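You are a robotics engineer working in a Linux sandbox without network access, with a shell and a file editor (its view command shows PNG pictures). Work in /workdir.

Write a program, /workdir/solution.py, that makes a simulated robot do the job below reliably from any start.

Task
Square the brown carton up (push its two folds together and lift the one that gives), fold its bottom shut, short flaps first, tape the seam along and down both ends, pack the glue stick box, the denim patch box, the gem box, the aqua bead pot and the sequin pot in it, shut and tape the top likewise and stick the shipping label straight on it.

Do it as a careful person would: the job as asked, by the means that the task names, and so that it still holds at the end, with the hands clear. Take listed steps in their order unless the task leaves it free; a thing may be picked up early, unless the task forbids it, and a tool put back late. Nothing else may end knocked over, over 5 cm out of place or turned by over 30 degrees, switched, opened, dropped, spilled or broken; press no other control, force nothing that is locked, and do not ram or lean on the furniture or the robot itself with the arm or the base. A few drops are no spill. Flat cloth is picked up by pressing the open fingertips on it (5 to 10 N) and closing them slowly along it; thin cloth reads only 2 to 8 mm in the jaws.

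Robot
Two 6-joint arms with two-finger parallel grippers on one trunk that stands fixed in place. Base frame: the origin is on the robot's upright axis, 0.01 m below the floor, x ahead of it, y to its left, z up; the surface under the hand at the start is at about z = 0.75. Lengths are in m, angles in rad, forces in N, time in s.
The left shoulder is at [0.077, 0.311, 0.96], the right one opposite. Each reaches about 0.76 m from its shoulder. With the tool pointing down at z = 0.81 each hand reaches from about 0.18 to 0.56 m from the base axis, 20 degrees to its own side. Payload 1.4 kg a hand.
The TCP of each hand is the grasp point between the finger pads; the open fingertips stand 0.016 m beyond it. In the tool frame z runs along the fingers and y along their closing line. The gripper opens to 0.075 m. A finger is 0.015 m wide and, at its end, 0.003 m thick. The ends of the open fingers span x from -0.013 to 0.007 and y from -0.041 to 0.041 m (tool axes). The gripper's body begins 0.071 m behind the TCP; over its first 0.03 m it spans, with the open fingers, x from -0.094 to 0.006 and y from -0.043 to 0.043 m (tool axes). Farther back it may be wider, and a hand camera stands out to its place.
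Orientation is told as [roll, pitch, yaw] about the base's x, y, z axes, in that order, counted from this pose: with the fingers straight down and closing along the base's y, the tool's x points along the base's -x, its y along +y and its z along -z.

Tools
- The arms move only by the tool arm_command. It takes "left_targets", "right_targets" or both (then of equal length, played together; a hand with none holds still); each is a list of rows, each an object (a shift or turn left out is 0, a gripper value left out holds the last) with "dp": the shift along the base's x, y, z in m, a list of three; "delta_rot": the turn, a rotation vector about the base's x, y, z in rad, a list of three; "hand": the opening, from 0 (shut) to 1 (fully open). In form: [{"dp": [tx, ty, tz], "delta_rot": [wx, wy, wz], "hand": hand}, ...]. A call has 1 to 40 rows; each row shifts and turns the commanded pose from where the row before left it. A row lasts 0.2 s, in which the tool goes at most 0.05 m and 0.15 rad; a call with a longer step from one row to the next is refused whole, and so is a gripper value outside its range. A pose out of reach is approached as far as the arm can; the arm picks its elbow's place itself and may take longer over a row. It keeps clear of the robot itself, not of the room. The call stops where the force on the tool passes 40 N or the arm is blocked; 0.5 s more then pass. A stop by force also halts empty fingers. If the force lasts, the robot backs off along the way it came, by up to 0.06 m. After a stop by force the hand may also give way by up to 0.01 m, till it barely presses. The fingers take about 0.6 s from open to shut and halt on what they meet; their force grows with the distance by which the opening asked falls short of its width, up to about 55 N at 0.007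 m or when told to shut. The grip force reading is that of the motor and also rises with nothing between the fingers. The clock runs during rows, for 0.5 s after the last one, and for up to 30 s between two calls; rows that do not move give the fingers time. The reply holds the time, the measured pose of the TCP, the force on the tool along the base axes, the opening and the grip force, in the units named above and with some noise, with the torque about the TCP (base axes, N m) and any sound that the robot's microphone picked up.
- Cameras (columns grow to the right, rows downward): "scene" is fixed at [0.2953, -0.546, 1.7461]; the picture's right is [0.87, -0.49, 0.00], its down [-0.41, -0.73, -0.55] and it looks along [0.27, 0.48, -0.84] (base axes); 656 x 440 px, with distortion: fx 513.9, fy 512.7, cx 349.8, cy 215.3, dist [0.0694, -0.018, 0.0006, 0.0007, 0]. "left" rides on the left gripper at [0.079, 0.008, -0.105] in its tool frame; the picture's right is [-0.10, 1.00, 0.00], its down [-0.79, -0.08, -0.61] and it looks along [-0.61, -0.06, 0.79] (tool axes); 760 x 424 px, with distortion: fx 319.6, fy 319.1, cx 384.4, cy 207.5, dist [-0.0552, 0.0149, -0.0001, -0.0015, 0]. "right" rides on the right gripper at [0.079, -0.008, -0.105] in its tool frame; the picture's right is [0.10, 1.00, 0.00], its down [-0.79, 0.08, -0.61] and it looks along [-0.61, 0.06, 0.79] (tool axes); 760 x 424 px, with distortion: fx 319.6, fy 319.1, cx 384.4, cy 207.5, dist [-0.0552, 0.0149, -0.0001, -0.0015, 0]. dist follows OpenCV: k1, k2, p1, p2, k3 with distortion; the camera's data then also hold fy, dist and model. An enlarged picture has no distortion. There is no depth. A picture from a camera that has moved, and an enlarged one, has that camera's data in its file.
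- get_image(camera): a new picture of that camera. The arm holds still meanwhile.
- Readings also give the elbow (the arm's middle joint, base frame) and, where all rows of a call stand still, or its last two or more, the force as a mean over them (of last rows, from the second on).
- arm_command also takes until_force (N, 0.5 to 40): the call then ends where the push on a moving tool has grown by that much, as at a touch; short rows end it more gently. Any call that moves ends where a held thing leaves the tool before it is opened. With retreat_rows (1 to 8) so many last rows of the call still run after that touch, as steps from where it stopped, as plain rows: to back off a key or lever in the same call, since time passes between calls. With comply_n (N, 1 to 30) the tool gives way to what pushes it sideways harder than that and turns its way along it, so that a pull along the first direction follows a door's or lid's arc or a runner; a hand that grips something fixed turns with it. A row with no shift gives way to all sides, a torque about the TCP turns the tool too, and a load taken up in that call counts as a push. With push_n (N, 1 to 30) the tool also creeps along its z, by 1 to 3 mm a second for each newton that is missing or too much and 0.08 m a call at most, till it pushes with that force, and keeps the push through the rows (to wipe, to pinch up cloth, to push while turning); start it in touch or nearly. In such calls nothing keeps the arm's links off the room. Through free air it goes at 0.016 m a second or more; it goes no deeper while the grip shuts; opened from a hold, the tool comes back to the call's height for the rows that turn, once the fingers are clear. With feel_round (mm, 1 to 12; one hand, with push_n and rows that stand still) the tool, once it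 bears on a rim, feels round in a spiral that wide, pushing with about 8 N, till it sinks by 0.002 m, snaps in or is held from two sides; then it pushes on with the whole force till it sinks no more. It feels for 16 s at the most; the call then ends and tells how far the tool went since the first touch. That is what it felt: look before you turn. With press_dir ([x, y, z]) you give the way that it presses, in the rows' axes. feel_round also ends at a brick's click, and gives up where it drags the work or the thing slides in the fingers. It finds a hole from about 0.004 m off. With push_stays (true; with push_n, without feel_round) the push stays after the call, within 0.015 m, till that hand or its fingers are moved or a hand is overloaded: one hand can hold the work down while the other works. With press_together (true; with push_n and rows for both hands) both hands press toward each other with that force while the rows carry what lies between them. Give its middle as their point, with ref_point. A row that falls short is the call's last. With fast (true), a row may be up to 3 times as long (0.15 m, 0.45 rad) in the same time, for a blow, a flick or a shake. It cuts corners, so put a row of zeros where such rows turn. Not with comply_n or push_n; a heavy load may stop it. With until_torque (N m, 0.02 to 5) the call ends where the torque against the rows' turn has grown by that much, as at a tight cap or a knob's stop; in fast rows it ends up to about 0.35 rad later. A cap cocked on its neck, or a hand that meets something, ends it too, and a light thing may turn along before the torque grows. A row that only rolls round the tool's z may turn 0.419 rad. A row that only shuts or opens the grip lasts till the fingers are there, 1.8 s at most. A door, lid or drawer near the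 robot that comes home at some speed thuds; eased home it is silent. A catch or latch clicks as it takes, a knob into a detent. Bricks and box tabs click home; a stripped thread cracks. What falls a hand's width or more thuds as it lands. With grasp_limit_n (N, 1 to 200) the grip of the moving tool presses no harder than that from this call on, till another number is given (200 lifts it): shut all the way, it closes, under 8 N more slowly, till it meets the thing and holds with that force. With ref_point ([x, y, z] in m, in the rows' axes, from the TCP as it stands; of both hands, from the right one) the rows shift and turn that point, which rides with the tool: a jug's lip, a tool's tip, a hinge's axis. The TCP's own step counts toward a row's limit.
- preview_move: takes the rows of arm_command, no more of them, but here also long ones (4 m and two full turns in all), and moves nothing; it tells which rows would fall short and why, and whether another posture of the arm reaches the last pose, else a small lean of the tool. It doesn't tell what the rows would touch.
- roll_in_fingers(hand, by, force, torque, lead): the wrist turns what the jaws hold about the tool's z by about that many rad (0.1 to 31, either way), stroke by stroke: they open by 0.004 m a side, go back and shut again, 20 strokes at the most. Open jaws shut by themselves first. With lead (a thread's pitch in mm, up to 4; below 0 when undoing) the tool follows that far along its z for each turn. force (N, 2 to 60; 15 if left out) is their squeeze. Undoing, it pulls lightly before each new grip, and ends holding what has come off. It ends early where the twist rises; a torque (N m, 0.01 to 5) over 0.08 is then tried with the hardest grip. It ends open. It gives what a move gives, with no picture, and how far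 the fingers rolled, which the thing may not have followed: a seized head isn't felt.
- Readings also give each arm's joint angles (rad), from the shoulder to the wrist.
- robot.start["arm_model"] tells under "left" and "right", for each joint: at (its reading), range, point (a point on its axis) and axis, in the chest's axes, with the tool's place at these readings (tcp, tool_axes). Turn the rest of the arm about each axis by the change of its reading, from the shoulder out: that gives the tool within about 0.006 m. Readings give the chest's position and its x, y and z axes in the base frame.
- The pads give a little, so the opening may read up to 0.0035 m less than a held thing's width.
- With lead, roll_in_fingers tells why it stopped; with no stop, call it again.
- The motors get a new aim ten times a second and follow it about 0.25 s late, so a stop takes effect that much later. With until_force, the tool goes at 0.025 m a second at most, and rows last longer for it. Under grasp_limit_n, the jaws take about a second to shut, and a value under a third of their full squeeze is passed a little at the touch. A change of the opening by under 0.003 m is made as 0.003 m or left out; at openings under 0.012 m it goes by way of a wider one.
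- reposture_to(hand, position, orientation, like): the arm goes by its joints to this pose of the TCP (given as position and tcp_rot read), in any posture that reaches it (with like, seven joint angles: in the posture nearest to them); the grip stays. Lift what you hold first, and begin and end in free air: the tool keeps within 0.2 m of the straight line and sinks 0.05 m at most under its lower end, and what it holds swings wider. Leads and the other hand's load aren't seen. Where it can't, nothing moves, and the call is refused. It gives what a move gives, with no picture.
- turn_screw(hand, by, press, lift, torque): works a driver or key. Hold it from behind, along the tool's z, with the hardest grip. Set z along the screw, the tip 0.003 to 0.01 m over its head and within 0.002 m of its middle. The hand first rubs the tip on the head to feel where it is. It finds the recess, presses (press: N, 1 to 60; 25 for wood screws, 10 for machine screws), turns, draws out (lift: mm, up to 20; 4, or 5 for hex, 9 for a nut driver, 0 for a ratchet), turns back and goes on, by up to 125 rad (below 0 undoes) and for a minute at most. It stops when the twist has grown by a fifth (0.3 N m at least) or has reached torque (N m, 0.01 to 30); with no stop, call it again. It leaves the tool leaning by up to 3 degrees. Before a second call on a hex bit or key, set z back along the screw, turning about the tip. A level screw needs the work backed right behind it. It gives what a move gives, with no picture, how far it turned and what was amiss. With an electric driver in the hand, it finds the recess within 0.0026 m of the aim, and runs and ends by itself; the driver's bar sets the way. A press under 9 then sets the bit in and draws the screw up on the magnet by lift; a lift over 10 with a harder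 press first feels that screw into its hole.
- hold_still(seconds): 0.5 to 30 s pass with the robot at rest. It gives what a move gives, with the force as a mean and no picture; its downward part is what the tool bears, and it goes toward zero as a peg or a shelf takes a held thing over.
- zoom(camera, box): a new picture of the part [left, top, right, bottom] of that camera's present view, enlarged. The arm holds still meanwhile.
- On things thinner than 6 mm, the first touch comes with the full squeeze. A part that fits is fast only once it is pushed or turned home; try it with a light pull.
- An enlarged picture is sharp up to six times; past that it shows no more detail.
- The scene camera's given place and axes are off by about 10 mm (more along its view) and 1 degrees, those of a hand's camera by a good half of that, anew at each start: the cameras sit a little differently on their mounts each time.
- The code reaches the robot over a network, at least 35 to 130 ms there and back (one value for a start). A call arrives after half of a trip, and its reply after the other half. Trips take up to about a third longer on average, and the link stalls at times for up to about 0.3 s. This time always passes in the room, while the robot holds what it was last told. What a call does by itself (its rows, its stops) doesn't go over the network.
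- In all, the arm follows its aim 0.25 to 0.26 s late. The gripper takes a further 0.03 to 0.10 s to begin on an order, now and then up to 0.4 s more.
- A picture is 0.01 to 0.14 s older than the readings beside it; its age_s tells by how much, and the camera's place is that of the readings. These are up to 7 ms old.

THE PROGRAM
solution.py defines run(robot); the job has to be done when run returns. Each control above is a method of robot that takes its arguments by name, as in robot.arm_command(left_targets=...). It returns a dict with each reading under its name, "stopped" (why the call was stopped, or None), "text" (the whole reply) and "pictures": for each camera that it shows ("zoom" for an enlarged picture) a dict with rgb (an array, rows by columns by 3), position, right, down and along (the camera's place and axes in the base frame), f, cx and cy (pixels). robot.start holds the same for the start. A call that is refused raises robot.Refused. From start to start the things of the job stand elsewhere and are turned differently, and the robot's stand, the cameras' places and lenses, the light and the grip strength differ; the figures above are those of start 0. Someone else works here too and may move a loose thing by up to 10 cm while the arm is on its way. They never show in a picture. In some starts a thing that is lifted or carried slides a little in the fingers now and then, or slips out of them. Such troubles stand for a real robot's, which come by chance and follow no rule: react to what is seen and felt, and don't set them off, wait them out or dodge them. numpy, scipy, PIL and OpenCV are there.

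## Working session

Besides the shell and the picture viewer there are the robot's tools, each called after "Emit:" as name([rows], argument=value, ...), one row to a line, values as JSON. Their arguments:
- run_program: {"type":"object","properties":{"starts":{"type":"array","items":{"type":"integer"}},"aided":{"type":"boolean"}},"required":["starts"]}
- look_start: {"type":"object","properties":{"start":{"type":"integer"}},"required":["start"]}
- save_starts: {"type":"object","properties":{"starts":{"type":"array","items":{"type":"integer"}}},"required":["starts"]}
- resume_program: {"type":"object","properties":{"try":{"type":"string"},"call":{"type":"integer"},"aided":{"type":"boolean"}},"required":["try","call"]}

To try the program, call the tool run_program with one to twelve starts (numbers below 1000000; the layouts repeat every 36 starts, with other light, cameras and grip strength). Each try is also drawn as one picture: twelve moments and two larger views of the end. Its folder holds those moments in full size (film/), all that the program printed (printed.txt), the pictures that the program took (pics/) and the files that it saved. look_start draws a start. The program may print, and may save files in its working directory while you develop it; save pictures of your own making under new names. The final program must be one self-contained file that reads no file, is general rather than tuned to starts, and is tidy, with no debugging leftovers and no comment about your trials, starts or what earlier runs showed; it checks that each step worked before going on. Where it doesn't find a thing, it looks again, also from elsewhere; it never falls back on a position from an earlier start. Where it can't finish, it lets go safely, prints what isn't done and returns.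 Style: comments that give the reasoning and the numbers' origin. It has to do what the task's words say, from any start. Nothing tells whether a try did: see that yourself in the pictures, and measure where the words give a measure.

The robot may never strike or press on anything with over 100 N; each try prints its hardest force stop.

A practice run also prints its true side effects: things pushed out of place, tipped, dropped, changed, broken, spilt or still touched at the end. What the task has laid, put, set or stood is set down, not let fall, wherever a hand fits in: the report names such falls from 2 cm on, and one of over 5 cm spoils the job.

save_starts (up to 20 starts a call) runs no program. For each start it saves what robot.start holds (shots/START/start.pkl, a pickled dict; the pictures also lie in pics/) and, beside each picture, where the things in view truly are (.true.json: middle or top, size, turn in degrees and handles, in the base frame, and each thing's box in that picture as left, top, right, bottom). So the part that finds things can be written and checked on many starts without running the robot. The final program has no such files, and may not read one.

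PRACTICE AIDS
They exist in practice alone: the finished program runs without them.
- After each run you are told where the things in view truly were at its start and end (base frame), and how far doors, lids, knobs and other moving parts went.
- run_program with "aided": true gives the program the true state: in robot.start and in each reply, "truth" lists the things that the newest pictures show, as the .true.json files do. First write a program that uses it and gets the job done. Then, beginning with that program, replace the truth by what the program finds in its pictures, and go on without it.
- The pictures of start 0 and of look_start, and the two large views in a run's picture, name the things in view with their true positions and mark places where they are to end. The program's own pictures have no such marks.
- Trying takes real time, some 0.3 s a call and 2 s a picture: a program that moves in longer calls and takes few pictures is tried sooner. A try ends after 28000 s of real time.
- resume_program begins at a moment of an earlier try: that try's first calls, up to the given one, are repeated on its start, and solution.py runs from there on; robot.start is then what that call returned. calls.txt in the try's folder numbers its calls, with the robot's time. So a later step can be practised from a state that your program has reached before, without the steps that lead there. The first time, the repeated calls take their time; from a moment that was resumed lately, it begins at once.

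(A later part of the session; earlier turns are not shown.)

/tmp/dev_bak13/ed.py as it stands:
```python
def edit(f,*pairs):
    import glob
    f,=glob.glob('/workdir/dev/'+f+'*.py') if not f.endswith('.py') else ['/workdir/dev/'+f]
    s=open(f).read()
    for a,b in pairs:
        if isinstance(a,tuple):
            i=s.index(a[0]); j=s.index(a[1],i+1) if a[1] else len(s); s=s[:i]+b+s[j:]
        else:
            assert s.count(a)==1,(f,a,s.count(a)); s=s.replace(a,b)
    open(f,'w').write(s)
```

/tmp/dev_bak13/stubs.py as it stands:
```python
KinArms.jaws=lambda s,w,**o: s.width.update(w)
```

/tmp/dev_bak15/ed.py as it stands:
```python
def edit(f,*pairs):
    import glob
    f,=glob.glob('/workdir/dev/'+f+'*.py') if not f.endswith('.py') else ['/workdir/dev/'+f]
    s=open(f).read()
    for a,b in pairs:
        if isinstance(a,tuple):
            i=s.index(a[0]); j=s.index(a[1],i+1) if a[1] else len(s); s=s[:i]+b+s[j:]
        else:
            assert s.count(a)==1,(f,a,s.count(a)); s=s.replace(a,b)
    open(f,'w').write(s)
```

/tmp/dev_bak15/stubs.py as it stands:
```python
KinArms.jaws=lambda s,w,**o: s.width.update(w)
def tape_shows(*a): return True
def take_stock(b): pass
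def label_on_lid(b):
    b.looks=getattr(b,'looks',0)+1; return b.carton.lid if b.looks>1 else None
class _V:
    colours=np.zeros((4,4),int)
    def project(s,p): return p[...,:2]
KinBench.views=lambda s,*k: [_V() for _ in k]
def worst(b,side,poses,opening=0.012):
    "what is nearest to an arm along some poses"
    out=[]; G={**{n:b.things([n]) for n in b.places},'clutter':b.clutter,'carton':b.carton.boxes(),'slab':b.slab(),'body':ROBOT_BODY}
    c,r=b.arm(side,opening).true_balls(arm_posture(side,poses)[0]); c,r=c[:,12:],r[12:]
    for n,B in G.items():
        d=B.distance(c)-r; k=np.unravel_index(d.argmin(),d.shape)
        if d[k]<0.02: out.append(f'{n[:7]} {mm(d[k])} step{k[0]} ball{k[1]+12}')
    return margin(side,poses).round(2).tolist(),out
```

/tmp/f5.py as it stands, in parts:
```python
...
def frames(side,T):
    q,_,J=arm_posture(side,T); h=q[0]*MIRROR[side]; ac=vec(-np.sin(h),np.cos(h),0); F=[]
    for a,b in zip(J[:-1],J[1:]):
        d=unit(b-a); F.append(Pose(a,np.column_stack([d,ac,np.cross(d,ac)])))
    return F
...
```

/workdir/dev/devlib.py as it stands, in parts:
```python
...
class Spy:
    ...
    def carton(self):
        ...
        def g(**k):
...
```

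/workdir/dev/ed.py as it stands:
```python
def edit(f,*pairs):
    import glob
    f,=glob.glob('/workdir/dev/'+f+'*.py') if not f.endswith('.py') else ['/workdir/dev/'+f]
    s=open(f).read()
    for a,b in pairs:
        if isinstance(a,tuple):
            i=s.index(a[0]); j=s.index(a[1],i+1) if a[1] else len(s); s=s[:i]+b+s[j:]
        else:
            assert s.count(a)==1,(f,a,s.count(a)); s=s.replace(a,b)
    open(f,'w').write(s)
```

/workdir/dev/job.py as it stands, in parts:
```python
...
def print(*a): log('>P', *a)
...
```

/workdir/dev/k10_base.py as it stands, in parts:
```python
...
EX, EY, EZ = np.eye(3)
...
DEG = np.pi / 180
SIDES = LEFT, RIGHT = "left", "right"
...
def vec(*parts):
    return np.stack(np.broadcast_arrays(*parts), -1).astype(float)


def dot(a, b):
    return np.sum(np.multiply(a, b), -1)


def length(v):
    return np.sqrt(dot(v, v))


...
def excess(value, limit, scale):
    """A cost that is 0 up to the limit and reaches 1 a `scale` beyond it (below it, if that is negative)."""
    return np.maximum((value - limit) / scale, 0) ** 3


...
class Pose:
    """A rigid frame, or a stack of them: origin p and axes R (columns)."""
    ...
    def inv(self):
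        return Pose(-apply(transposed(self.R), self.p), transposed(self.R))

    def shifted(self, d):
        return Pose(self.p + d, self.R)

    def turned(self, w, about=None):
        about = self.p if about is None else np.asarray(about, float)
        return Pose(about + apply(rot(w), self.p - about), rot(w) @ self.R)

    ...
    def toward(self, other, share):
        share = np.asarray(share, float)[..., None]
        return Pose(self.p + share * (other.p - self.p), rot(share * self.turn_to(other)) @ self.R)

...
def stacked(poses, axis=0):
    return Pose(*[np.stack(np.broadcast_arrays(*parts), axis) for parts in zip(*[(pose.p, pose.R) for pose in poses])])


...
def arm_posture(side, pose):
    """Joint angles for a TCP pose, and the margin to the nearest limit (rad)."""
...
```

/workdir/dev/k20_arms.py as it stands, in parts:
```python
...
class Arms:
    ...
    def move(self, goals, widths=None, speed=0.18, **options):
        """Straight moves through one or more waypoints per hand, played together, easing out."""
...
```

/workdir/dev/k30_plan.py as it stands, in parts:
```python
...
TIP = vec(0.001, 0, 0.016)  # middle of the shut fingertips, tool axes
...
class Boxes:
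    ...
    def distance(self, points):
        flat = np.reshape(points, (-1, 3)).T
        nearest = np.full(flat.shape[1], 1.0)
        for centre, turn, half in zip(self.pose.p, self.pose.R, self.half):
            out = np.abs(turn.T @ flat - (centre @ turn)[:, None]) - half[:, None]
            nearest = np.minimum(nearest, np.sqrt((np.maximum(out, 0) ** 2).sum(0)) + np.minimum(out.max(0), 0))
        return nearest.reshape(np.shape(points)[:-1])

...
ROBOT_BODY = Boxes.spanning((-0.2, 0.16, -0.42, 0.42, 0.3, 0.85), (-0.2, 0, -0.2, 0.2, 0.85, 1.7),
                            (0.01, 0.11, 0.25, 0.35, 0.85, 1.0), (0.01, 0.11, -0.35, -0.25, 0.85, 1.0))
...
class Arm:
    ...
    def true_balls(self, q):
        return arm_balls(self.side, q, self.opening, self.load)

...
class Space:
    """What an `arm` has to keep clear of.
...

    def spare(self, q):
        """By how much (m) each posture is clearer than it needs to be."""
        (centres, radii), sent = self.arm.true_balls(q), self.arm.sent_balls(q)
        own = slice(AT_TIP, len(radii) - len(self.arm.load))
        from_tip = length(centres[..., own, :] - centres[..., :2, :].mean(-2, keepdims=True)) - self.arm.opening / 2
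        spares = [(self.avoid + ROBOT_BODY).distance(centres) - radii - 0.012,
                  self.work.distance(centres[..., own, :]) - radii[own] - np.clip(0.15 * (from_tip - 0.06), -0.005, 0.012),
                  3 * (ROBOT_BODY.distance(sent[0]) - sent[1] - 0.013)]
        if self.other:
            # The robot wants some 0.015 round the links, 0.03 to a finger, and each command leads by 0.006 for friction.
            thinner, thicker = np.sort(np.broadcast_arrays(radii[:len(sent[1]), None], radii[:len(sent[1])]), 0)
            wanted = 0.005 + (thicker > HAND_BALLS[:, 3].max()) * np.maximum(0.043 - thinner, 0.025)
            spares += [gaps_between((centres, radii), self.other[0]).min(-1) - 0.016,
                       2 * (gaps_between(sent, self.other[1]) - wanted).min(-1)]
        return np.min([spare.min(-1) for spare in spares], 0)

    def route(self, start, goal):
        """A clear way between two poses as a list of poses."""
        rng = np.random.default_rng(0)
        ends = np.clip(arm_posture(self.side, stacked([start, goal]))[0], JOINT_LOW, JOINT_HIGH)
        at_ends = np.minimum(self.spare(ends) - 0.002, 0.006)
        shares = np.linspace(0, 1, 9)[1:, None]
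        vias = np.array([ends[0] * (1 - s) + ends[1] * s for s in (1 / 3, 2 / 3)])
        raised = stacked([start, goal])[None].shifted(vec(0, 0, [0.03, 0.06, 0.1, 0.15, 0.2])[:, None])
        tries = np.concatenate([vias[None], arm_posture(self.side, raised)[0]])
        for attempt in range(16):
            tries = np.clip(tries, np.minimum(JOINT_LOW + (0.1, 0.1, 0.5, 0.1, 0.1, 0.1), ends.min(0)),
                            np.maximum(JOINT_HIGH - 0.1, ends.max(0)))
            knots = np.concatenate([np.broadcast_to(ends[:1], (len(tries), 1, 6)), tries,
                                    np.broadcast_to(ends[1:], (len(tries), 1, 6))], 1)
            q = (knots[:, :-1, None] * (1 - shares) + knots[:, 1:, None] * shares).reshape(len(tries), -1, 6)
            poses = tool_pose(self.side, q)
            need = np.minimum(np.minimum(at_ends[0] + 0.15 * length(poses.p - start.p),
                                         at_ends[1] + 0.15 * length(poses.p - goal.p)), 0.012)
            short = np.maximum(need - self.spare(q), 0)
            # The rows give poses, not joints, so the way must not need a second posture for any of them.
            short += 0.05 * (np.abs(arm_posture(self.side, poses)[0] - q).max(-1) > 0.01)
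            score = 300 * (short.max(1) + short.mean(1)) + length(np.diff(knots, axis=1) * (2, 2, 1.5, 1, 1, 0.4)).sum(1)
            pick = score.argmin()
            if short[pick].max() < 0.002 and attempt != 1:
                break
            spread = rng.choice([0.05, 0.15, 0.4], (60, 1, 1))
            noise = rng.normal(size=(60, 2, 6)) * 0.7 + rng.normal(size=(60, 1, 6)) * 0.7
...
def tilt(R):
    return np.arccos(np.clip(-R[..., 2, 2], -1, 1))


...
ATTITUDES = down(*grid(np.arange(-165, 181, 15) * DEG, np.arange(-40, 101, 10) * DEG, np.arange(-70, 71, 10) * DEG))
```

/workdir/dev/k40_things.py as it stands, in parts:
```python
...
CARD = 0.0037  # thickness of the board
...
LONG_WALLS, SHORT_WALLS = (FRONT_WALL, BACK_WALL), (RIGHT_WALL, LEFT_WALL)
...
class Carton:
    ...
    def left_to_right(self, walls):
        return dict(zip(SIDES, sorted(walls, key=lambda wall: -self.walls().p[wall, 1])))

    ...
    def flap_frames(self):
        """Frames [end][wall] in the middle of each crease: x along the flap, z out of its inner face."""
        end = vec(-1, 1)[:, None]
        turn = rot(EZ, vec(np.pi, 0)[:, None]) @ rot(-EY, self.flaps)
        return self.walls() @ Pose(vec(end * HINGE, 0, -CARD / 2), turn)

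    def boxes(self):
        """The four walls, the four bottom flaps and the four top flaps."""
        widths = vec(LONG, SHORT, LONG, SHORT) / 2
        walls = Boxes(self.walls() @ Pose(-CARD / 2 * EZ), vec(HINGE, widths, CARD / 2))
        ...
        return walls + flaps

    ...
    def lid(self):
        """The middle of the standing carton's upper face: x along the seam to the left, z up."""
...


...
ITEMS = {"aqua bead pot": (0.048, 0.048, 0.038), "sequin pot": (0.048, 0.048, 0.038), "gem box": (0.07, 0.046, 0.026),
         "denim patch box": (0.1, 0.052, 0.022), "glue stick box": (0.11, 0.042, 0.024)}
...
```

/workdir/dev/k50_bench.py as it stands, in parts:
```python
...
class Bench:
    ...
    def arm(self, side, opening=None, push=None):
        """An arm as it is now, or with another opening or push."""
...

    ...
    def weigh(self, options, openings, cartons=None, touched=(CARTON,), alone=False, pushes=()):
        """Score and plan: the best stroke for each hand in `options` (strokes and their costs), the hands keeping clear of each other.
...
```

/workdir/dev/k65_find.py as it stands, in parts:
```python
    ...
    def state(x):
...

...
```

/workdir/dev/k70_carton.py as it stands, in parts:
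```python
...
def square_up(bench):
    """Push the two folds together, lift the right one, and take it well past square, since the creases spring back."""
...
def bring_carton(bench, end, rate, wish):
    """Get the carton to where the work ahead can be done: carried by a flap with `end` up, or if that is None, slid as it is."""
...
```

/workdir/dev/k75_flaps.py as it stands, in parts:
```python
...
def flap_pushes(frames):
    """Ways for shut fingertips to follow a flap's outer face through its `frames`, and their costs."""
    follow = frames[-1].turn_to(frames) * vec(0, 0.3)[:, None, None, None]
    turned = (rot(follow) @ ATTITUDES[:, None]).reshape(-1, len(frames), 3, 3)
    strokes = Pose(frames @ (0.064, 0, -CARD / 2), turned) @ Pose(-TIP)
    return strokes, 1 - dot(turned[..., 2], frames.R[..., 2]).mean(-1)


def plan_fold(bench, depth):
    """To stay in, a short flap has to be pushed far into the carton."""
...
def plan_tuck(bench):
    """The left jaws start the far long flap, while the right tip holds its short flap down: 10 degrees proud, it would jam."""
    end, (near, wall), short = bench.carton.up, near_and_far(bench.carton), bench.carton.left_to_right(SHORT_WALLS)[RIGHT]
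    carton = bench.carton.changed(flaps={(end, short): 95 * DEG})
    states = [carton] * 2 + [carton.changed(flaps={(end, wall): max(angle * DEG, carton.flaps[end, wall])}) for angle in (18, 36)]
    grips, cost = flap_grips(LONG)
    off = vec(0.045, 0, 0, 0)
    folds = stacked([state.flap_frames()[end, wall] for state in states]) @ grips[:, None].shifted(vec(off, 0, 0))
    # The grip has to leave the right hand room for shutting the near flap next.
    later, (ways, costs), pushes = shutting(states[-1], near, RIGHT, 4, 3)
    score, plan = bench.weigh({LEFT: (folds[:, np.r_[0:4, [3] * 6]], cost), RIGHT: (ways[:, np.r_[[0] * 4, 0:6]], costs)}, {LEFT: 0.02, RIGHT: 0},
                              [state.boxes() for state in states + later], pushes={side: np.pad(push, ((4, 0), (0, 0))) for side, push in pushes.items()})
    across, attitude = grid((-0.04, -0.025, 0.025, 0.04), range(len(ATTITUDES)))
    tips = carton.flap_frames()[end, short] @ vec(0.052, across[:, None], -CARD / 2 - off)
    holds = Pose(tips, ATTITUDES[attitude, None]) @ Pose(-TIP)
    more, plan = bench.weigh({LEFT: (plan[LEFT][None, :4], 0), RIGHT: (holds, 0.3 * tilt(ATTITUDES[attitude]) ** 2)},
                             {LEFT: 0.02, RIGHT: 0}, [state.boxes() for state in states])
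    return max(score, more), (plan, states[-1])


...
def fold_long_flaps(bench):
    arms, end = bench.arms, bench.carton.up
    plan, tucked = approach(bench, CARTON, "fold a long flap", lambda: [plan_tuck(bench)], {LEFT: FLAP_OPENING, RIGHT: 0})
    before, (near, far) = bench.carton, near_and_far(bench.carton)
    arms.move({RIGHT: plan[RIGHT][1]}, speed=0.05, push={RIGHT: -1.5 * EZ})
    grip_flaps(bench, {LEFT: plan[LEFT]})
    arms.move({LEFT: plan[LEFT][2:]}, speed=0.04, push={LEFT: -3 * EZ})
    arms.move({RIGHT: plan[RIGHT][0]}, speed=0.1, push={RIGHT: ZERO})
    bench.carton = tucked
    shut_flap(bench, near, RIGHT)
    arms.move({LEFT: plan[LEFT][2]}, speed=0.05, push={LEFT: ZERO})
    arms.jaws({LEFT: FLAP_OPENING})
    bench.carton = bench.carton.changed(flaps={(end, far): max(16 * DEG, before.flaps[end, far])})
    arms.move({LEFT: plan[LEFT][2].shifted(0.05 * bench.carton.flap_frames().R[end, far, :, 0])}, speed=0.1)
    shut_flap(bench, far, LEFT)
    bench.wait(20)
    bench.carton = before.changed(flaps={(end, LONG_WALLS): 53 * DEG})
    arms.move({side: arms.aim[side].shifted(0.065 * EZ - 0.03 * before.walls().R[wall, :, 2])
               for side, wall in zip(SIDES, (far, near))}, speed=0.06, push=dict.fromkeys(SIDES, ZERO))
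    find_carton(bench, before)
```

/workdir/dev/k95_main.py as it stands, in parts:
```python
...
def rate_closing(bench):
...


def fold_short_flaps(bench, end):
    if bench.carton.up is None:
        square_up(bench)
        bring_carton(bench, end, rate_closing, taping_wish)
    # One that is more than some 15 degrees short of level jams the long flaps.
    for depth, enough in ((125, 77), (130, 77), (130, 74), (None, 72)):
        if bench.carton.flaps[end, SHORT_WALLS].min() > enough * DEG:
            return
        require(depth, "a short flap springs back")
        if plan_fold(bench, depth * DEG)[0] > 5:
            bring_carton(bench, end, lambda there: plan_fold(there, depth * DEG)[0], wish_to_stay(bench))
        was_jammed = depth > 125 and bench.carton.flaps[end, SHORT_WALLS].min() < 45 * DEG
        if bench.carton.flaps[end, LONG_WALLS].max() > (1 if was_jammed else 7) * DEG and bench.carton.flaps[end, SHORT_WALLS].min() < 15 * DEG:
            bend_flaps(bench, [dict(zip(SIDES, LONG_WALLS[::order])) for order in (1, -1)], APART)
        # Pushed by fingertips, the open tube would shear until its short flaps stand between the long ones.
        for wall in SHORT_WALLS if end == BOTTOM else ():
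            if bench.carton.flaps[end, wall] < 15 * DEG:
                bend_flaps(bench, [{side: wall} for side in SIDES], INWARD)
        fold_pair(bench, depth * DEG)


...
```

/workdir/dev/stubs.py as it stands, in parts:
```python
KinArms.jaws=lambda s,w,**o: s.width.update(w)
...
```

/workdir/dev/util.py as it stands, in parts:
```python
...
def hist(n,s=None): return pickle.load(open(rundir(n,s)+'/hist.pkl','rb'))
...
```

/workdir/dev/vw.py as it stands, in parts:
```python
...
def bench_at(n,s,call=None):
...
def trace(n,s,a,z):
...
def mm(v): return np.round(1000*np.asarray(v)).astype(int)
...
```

```bash
cd /workdir && cat > /tmp/e.py <<'EOF'
exec(open('/workdir/dev/ed.py').read())
edit('k30',
('''    def spare(self, q):
        """By how much (m) each posture is clearer than it needs to be."""
''','''    def spare(self, q, firmness=1):
        """By how much (m) each posture is clearer than it needs to be. Overlaps with `avoid` count `firmness` times."""
'''),
('''        spares = [(self.avoid + ROBOT_BODY).distance(centres) - radii - 0.012,
''','''        gaps = (self.avoid + ROBOT_BODY).distance(centres) - radii
        spares = [np.minimum(gaps, firmness * gaps) - 0.012,
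'''),
('''        at_ends = np.minimum(self.spare(ends) - 0.002, 0.006)
''','''        firmness = 6  # a finger that goes right through a flap overlaps it by a few millimetres only
        at_ends = np.minimum(self.spare(ends, firmness) - 0.002, 0.006)
'''),
('need - self.spare(q), 0)','need - self.spare(q, firmness), 0)'),
('''            need = np.minimum(np.minimum(at_ends[0] + 0.15 * length(poses.p - start.p),
                                         at_ends[1] + 0.15 * length(poses.p - goal.p)), 0.012)
''','''            away = length(poses.p[..., None, :] - (start.p, goal.p))
            need = np.minimum((at_ends * np.exp(-(away / 0.05) ** 2 * (at_ends < 0)) + 0.15 * away).min(-1), 0.012)
'''))
edit('k75',
('''    tips = carton.flap_frames()[end, short] @ vec(0.052, across[:, None], -CARD / 2 - off)
    holds = Pose(tips, ATTITUDES[attitude, None]) @ Pose(-TIP)
    more, plan = bench.weigh({LEFT: (plan[LEFT][None, :4], 0), RIGHT: (holds, 0.3 * tilt(ATTITUDES[attitude]) ** 2)},
                             {LEFT: 0.02, RIGHT: 0}, [state.boxes() for state in states])
''','''    tips = carton.flap_frames()[end, short] @ vec(0.052, across[:, None], -CARD / 2)
    holds = Pose(tips, ATTITUDES[attitude, None]) @ Pose(-TIP - np.outer((0.11, 0, 0, 0, 0.055, 0.11), EZ))
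    order = np.r_[0:4, 3, 3]
    more, plan = bench.weigh({LEFT: (plan[LEFT][None, order], 0), RIGHT: (holds, 0.3 * tilt(ATTITUDES[attitude]) ** 2)},
                             {LEFT: 0.02, RIGHT: 0}, [states[k].boxes() for k in order])
'''),
('''    off = vec(0.045, 0, 0, 0)
    folds = stacked([state.flap_frames()[end, wall] for state in states]) @ grips[:, None].shifted(vec(off, 0, 0))
''','''    folds = stacked([state.flap_frames()[end, wall] for state in states]) @ grips[:, None].shifted(np.outer((0.045, 0, 0, 0), EX))
'''),
('plan[LEFT][2:]}, speed=0.04','plan[LEFT][2:4]}, speed=0.04'),
('''arms.move({RIGHT: plan[RIGHT][0]}, speed=0.1''','''arms.move({RIGHT: plan[RIGHT][-1]}, speed=0.1'''))
EOF
python3 /tmp/e.py; cat >> dev/stubs.py <<'EOF'
_route=Space.route
def route(s,a,z):
    r=_route(s,a,z); P=stacked([a]+r); P=P[:-1,None].toward(P[1:,None],np.linspace(0,1,4)); q=arm_posture(s.side,P)[0].reshape(-1,6)
    c,rad=s.arm.true_balls(q); g=(s.avoid.distance(c)-rad).min(-1)
    if g.min()<min(0.003,g[0]-0.002,g[-1]-0.002): OUT.append(f'route{s.side[0]}{1000*g.min():.0f}({1000*g[0]:.0f},{1000*g[-1]:.0f})!')
    return r
Space.route=route
EOF
cat dev/S dev/F; cat > /tmp/t.py <<'EOF'
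exec(open('/workdir/dev/vw.py').read())
def go(n,s,a,z):
    print(n,s); last=None
    for h,c,P in trace(n,s,a,z):
        if h['call']!='arm_command': continue
        lr=c.left_to_right(SHORT_WALLS); F=c.flap_frames()[c.up]; fl=np.round(c.flaps[c.up,[lr[LEFT],lr[RIGHT]]]/DEG).astype(int)
        if fl.max()>80: print(h['n'],fl,*[f"{k[0]} {mm(F[lr[k]].inv()@(P[k]@TIP))} z{np.round(F[lr[k]].R.T@P[k].R[:,2],1)} F{np.round(np.array(h[k+'_ft_force'])@F[lr[k]].R).astype(int)}" for k in SIDES])
    T={}
    for h in hist(n,s):
        if h['n']<=z: T.update({t['name']:t for t in h.get('truth') or []})
    b=bench_at(n,s,a); print([(k[:4],*mm(c.lid.inv()@(T[k]['centre']+b.off)).tolist(),T[k]['tilt']) for k in ITEMS])
go(67,0,654,676); go(67,4,651,690); go(67,23,766,802); go(67,22,595,619)
EOF
python3 /tmp/t.py 2>&1 | sed 's/0\././g; s/  */ /g; s/\[ /[/g'
```

```text
#!/bin/bash
# S first,last layouts...   (two processes)
export OMP_NUM_THREADS=1 OPENBLAS_NUM_THREADS=1; r=$1; shift
echo "$@" | tr ' ' '\n' | xargs -P2 -n1 python3 /workdir/dev/sim.py $r 2>&1 | tee /tmp/sim.txt | sort -n -s
#!/bin/bash
# only the flagged words of a sim output
awk '{s=$1; f=0; for(i=2;i<=NF;i++){ if($i=="FAILED")f=1; if(f||$i~/!/||$i~/^\(/) s=s" "$i}; print s}' ${1:-/tmp/sim.txt} | sed 's/0\./\./g; s/|//g' | sort -n
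67 0
666 [88 84] l [60 -3 -7] z[.8 .2 .6] F[-6 0 -6] r [60 3 -6] z[-.3 .2 .9] F[-6 8 -5]
667 [107 110] l [63 -2 -10] z[.9 .2 .2] F[-6 0 -12] r [59 2 -5] z[.2 .2 1. ] F[-2 1 -7]
668 [100 128] l [65 0 -13] z[.9 .2 .2] F[-7 -4 -19] r [59 1 -7] z[.4 .2 .9] F[-2 -1 -12]
[('aqua', -96, -37, -79, 0), ('sequ', -39, -37, -79, 0), ('gem ', -75, 36, -85, 0), ('deni', 58, -35, -87, 0), ('glue', 33, 40, -86, 4)]
67 4
679 [86 81] l [57 -1 -8] z[.5 .4 .8] F[-8 1 -5] r [60 1 -4] z[-.2 .2 1. ] F[-7 7 -4]
680 [122 109] l [55 -3 -12] z[.8 .4 .4] F[-4 1 -7] r [60 1 -5] z[.3 .2 .9] F[-3 1 -6]
681 [127 125] l [60 -2 -15] z[.9 .4 .2] F[-9 -6 -15] r [59 -1 -6] z[.6 .2 .8] F[3 -6 -15]
[('aqua', -76, -28, -79, 0), ('sequ', -17, -50, -60, 4), ('gem ', 2, 33, -88, 0), ('deni', 30, -45, -87, 4), ('glue', -47, 21, -68, 20)]
67 23
794 [87 81] l [64 3 -10] z[.7 .1 .7] F[-5 -1 -4] r [57 -3 -5] z[-.2 .2 1. ] F[-4 8 -4]
795 [120 108] l [62 4 -12] z[1. .1 .2] F[-3 -2 -6] r [57 -4 -4] z[.3 .2 .9] F[-2 1 -7]
796 [128 133] l [68 4 -16] z[1. .1 . ] F[-7 1 -11] r [57 -5 -4] z[.6 .2 .7] F[-3 -2 -11]
799 [76 81] l [-1 5 -57] z[.6 .1 .8] F[7 1 0] r [-37 5 -59] z[-.2 .2 1. ] F[7 -16 5]
800 [76 81] l [4 -55 -159] z[.3 -.1 1. ] F[-7 -1 3] r [-36 5 -59] z[-.2 .2 1. ] F[9 -17 5]
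801 [76 81] l [2 -55 -159] z[.2 -.1 1. ] F[-6 -2 4] r [-36 5 -59] z[-.2 .2 1. ] F[8 -16 5]
802 [76 81] l [3 -55 -159] z[.2 -.1 1. ] F[-6 -3 3] r [122 -145 -166] z[-.4 .3 .9] F[-1 8 -6]
[('aqua', -92, -35, -79, 0), ('sequ', -25, -36, -80, 6), ('gem ', -77, 38, -85, 0), ('deni', 56, -37, -87, 0), ('glue', 23, 38, -87, 3)]
67 22
607 [83 81] l [60 -2 -6] z[.5 -.1 .8] F[-3 -1 -7] r [59 -3 -5] z[.2 .3 .9] F[-1 1 -6]
608 [115 111] l [59 0 -9] z[.9 -.1 .5] F[-2 -2 -6] r [58 -4 -7] z[.6 .3 .7] F[-3 1 -5]
609 [141 131] l [60 3 -10] z[1. -.1 . ] F[-5 2 -8] r [66 -13 -7] z[.9 .3 .4] F[-1 -5 -12]
612 [86 80] l [-21 -1 -60] z[.6 -.1 .8] F[7 0 -1] r [-19 -5 -58] z[.2 .3 .9] F[8 -13 4]
613 [86 80] l [-52 -29 -162] z[.4 -.2 .9] F[-1 -3 5] r [-18 -6 -57] z[.2 .3 .9] F[8 -12 4]
614 [86 80] l [-54 -30 -161] z[.4 -.2 .9] F[1 1 0] r [-18 -6 -57] z[.2 .3 .9] F[7 -12 4]
615 [86 80] l [-54 -30 -161] z[.4 -.2 .9] F[0 0 -1] r [80 -177 -155] z[.1 .3 1. ] F[-4 6 -3]
616 [86 80] l [-54 -30 -161] z[.4 -.2 .9] F[0 0 -1] r [79 -177 -155] z[.1 .3 1. ] F[0 -1 2]
[('aqua', -89, -36, -78, 0), ('sequ', -27, -35, -80, 7), ('gem ', -77, 39, -85, 0), ('deni', 53, -39, -87, 0), ('glue', 31, 36, -86, 3)]
```

```bash
cd /workdir && cat > /tmp/e.py <<'EOF'
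exec(open('/workdir/dev/ed.py').read())
edit('k75',
('''    return strokes, 1 - dot(turned[..., 2], frames.R[..., 2]).mean(-1)
''','''    facing = dot(turned[..., 2], frames.R[..., 2])
    return strokes, 1 - facing.mean(-1) + excess(facing[:, -1], 0.5, -0.15)  # fingers that lie along it would end on the rim
'''))
edit('k95',
('''    if bench.carton.up is None:
        square_up(bench)
        bring_carton(bench, end, rate_closing, taping_wish)
''','''    if bench.carton.up is None:
        square_up(bench)
    bring_carton(bench, end, lambda there: plan_fold(there, 125 * DEG)[0] + rate_closing(there), taping_wish)
'''),
('plan_fold(bench, depth * DEG)[0] > 5:','plan_fold(bench, depth * DEG)[0] > 3:'))
EOF
python3 /tmp/e.py; sed -n '/^def fit_carton/,/^def measure_short_flaps/p' dev/k65_find.py; (dev/S 2,10 0 4 21 30 11 9 23 33 > /tmp/s1.txt 2>&1 &); G='^>P|^> [a-zS]|^> G' W=140 dev/X 67 9 11 | head -20
```

```text
def fit_carton(bench, views, guess, leeway=1.0, colours=CARDBOARD):
    """The carton as the views show it, starting from a guess, and how well that fits."""
    def state(x):
        carton = guess.sheared(guess.corner + x[3])
        return Carton(carton.pose.turned(x[2] * EZ, guess.middle.p).shifted(vec(*x[:2], 0)), carton.corner, guess.flaps + free * x[4:].reshape(2, 4))

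    # Flaps that are turned in keep the carton square. Those that it rests on and those that are shut stay as they are.
    shear = 0.3 if guess.flaps.max() < 40 * DEG else 0.03
    free = (guess.flaps < vec(89.5, 60, 89.5, 60) * DEG) & np.array([[guess.up != TOP], [guess.up != BOTTOM]]) & (not guess.is_flat)
    x, quality = fit_outline(views, lambda x: state(x).boxes().corners(), np.r_[leeway * vec(0.03, 0.03, 0.25, shear), [0.15 * leeway**0.5] * 8],
                             colours, all_but(colours), beside_carton(bench), (30, 20, 12, 7, 4, 4)[2 * (leeway < 1):])
    return state(x), quality


def measure_short_flaps(views, carton):
> STEP 11 #1318 t=2662
> take the label 4.6
> stick the label on 53.9
>P While sticking the label on: there is no way to stick the label on.
> stick the label on 53.8
>P While sticking the label on: there is no way to stick the label on.
> stick the label on 53.9
>P While sticking the label on: there is no way to stick the label on.
> stick the label on 53.8
>P While sticking the label on: there is no way to stick the label on.
> stick the label on 53.8
>P While sticking the label on: there is no way to stick the label on.
> GAVE UP 11
```

```bash
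cd /workdir && ps aux | grep -c "sim.py" ; dev/F 2>&1 | cut -c1-200 | head -80; wc -l dev/k[0-9]*.py
```

```text
4
   229 dev/k10_base.py
   158 dev/k20_arms.py
   221 dev/k30_plan.py
   112 dev/k40_things.py
   103 dev/k45_calib.py
   239 dev/k50_bench.py
   166 dev/k60_eyes.py
   232 dev/k65_find.py
   346 dev/k70_carton.py
   147 dev/k75_flaps.py
   182 dev/k80_tape.py
   165 dev/k85_pack.py
   148 dev/k90_label.py
   119 dev/k95_main.py
  2567 total
```

```bash
cd /workdir && cat dev/k95*.py && cat dev/job.py && cat dev/J dev/S dev/F
```

```text
# ----------------------------------------------------------------------------
# The job
# ----------------------------------------------------------------------------
def taping_wish(x, y, yaw):
    """The left hand fits beside the gun only with the seam at a slant, which grows with the carton's place to the left."""
    return ((x - 0.445) / 0.03) ** 2 + ((y + 0.05) / 0.06) ** 2 + ((yaw - 54 - 120 * y) / 7) ** 2


def rate_closing(bench):
    folded = bench.carton.sheared(np.pi / 2).changed(flaps={(bench.carton.up, SHORT_WALLS): 85 * DEG})
    return rate_taping(bench.supposing(carton=folded)) + plan_tuck(bench.supposing(carton=folded))[0]


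def fold_short_flaps(bench, end):
    if bench.carton.up is None:
        square_up(bench)
    bring_carton(bench, end, lambda there: plan_fold(there, 125 * DEG)[0] + rate_closing(there), taping_wish)
    # One that is more than some 15 degrees short of level jams the long flaps.
    for depth, enough in ((125, 77), (130, 77), (130, 74), (None, 72)):
        if bench.carton.flaps[end, SHORT_WALLS].min() > enough * DEG:
            return
        require(depth, "a short flap springs back")
        if plan_fold(bench, depth * DEG)[0] > 3:
            bring_carton(bench, end, lambda there: plan_fold(there, depth * DEG)[0], wish_to_stay(bench))
        was_jammed = depth > 125 and bench.carton.flaps[end, SHORT_WALLS].min() < 45 * DEG
        if bench.carton.flaps[end, LONG_WALLS].max() > (1 if was_jammed else 7) * DEG and bench.carton.flaps[end, SHORT_WALLS].min() < 15 * DEG:
            bend_flaps(bench, [dict(zip(SIDES, LONG_WALLS[::order])) for order in (1, -1)], APART)
        # Pushed by fingertips, the open tube would shear until its short flaps stand between the long ones.
        for wall in SHORT_WALLS if end == BOTTOM else ():
            if bench.carton.flaps[end, wall] < 15 * DEG:
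                bend_flaps(bench, [{side: wall} for side in SIDES], INWARD)
        fold_pair(bench, depth * DEG)


def shut_long_flaps(bench, end):
    if bench.carton.flaps[end, LONG_WALLS].max() < 20 * DEG and bench.carton.flaps[end, SHORT_WALLS].min() < 72 * DEG:
        fold_short_flaps(bench, end)
    bring_carton(bench, end, rate_closing, taping_wish)
    fold_long_flaps(bench)
    require(bench.carton.flaps[end, LONG_WALLS].min() > 40 * DEG, "a long flap stayed up")


def tape(bench):
    if rate_taping(bench) > 4:
        bring_carton(bench, None, rate_taping, taping_wish)
    tape_seam(bench)


JOB = [("finding the things", survey), ("laying the tape gun ready", park_gun), ("squaring the carton up", square_up),
       ("folding the short bottom flaps", lambda bench: fold_short_flaps(bench, BOTTOM)),
       ("folding the long bottom flaps", lambda bench: shut_long_flaps(bench, BOTTOM)),
       ("taping the bottom", tape), ("turning the carton over", roll_over), ("packing", pack),
       ("folding the short top flaps", lambda bench: fold_short_flaps(bench, TOP)),
       ("folding the long top flaps", lambda bench: shut_long_flaps(bench, TOP)),
       ("taping the top", tape), ("sticking the label on", stick_label)]
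TIDYING = "putting the tape gun back", return_gun
TRIES = 5


@contextlib.contextmanager
def reporting(what):
    """Whatever goes wrong, a failed check, a refusal or a fit without data, the hands still have to be brought to safety."""
    try:
        yield
    except Exception as trouble:
        print(f"While {what}: {trouble}.")


def back_off(bench):
    """Stop pushing, put back what is held, let go and bring both hands to rest, as far as that goes."""
    arms = bench.arms
    for side in SIDES:
        with reporting("easing off"):
            arms.press({side: ZERO})
        arms.anchor(side)
        with contextlib.suppress(Failed):
            bench.check_hold(side)
    for side in sorted(SIDES, key=lambda side: side in bench.held):
        with reporting("letting go"):
            if not len(bench.load[side]):
                arms.jaws({side: min(arms.opening(side) + 0.03, FULL_OPENING) if arms.opening(side) > 0.001 else 0.01})
            bench.withdraw(side)
        with reporting("backing off"):
            if side in bench.held:
                bench.set_down(side, bench.held[side][2])
            bench.rest(side)


def look_again(bench):
    """After a mishap, see how the carton stands and where anything that was lost has got to."""
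    require(not bench.held, "a hand is still full")
    find_carton(bench)
    if GUN not in bench.places:
        find(bench, GUN, bench.let_go_at)
    if set(ITEMS) - set(map(ITEM_OF.get, bench.places)) - bench.packed:
        take_stock(bench)


def attempt(bench, what, step):
    bench.arms.berth = 0.0
    for again in range(TRIES):
        with reporting(what):
            if again and step is not survey:
                look_again(bench)
            step(bench)
            return True
        back_off(bench)
    return False


def run(robot):
    bench = Bench(robot)
    left_over = list(itertools.dropwhile(lambda step: attempt(bench, *step), JOB))
    if bench.gun_home is not None and not attempt(bench, *TIDYING):
        left_over.append(TIDYING)
    back_off(bench)
    print("Not done: " + ", ".join(what for what, _ in left_over) + "." if left_over else "The carton is packed, taped and labelled.")

# ---- whole job with vision checked against (and, with SUBST, mended by) the truth ----
SUBST = True; LAST = 12; FIRST = None
def print(*a): log('>P', *a)
def mm(v): return np.round(1000 * np.asarray(v)).astype(int)
def fresh(robot, n0):
    robot.seen = set().union(*[e['truth'] for e in VIEWLOG[n0:]]); return robot.seen
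def truth_carton(b, n0, guess):
    r = b.robot
    if sum(k.startswith('brown carton') for k in fresh(r, n0)) < 4: return None
    t = true_carton(r, guess.changed(guess.pose.shifted(-b.off))); return t.changed(t.pose.shifted(b.off))
def differ(a, t):
    d, w, f = a.middle.p - t.middle.p, length(a.middle.turn_to(t.middle)) / DEG, (a.flaps - t.flaps) / DEG
    c = (a.corner - t.corner) / DEG
    return f"d{mm(d)} r{w:.0f} c{c:.0f} f{np.round(f[:, :].ravel()[np.abs(f).argmax()]):.0f}@{np.abs(f).argmax()}", length(d[:2]) > 0.012 or w > 6 or abs(c) > 8 or np.abs(f).max() > 14
def show(c):
    m = c.middle.p
    return f"({m[0]:.3f},{m[1]:.3f},{c.lid.yaw / DEG - 90:.0f}) up{c.up} c{c.corner / DEG:.0f} " + ' '.join(','.join(f'{a / DEG:.0f}' for a in e) for e in c.flaps)
_find_carton, _has_moved, _locate, _check_gun = find_carton, has_moved, locate, check_gun_in_hand
def find_carton(b, *g):
    n0, exp, err, views = len(VIEWLOG), b.carton, None, []
    try: views = _find_carton(b, *g)
    except Failed as e: err = e
    t = truth_carton(b, n0, exp)
    EVENTS.append(dict(kind='carton', n=b.robot.n, views=(n0, len(VIEWLOG)), exp=plain(exp), guesses=plain(g), got=plain(b.carton), truth=plain(t), step=b.step, state=b.robot.state_fn()))
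    if t is not None:
        text, bad = differ(b.carton, t)
        log(f'> #{b.robot.n} C', show(t), '| moved', differ(t, exp)[0], '| seen', text, 'BAD' * int(bad), err or '')
        if SUBST and (bad or err):
            t.flaps[(exp.flaps == np.pi / 2) & (np.abs(t.flaps - np.pi / 2) < 0.1)] = np.pi / 2
            if t.up is not None: t = t.put(Pose(t.middle.p, axes(t.pose.R[:, 2] * (1, 1, 0), EZ * t.pose.R[2, 0])), b.table)
            b.carton, err = t, None
    if err: raise err
    return views
def has_moved(b, name, sides):
    n0, exp = len(VIEWLOG), b.carton; st = b.robot.state_fn()
    out = _has_moved(b, name, sides)
    EVENTS.append(dict(kind='moved', name=name, n=b.robot.n, views=(n0, n0 + (len(sides) or 2)), out=out, step=b.step, state=st))
    if out: log(f'> #{b.robot.n} has_moved', name)
    return out
def locate(b, names, views, near, reach=None):
    st = b.robot.state_fn(); ok = _locate(b, names, views, near, reach); name = ([n for n in names if n in b.places] + names)[0]
    if len(names) > 1: EVENTS.append(dict(kind='lost', name=names[0], n=b.robot.n, views=(len(VIEWLOG) - len(views), len(VIEWLOG)), step=b.step, state=st))
    if hasattr(b, 'off') and b.robot.truth:
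        t = true_place(b.robot, ITEM_OF.get(name, name)).shifted(b.off); p = b.places.get(name, t); d = p.p - t.p
        w = 0 if 'pot' in name else wrap(p.yaw - t.yaw, np.pi if name in ITEM_SIZES else 2 * np.pi) / DEG
        log('>' if not ok or length(d) > 0.006 or abs(w) > 4 or len(names) > 1 else '-', f'#{b.robot.n} locate', name, ok, mm(d), round(w), *([t.p, b.robot.truth[names[0]]['tilt']] if len(names) > 1 else []))
    return ok
@contextlib.contextmanager
def reporting(what):
    try: yield
    except Exception as e:
        print(f"While {what}: {e}.")
        if type(e).__name__ not in ('Failed', 'Refused'): log('> BUG', traceback.format_exc()[-700:])
def check_gun_in_hand(b):
    was = b.held[RIGHT][1] if RIGHT in b.held else None; n0 = len(VIEWLOG); st = b.robot.state_fn()
    _check_gun(b); now = b.held[RIGHT][1]
    EVENTS.append(dict(kind='gun', n=b.robot.n, views=(n0, len(VIEWLOG)), step=b.step, state=st))
    s = ''
    if 'red tape gun' in fresh(b.robot, n0): s = 'handle err ' + str(mm(b.arms.pose(RIGHT) @ now @ (-0.129, -0.027, 0.029) - b.off - b.robot.truth['red tape gun']['handles'][0]))
    log(f'> #{b.robot.n} gun roller', mm(now @ ROLLER - was @ ROLLER), s)
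def experiment(robot, A):
    b = DevBench(robot, A)
    for k, step in list(enumerate(JOB + [TIDYING]))[getattr(b, 'step', 0) if FIRST is None else FIRST:LAST + 1]:
        b.step = k; robot.states[robot.n] = robot.state_fn(); log(f'> STEP {k} #{robot.n} t={A.reply["t"]:.0f}')
        ok = attempt(b, *step)
        if k == 0 and ok and robot.truth:
            robot.seen = set(robot.truth); d = {n: p.p - true_place(robot, n).p for n, p in b.places.items()}; d[CARTON] = b.carton.middle.p - true_carton(robot).middle.p
            b.off = vec(*np.median(list(d.values()), 0)[:2], d[CARTON][2])
            log('> off', mm(b.off), 'worst', max((mm(length((v - b.off)[:2])), n) for n, v in d.items()))
        if not ok: log('> GAVE UP', k); break
    else: b.step = LAST + 1; log(f'> END #{robot.n} t={A.reply["t"]:.0f}')
    if LAST == 12 and ok: back_off(b)
#!/bin/bash
# J "python settings" start [run call]
cd /workdir; echo "$1" > dev/set.py; python3 dev/build.py job.py,set.py $2 $3 $4 && python3 dev/names.py
#!/bin/bash
# S first,last layouts...   (two processes)
export OMP_NUM_THREADS=1 OPENBLAS_NUM_THREADS=1; r=$1; shift
echo "$@" | tr ' ' '\n' | xargs -P2 -n1 python3 /workdir/dev/sim.py $r 2>&1 | tee /tmp/sim.txt | sort -n -s
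#!/bin/bash
# only the flagged words of a sim output
awk '{s=$1; f=0; for(i=2;i<=NF;i++){ if($i=="FAILED")f=1; if(f||$i~/!/||$i~/^\(/) s=s" "$i}; print s}' ${1:-/tmp/sim.txt} | sed 's/0\./\./g; s/|//g' | sort -n
```

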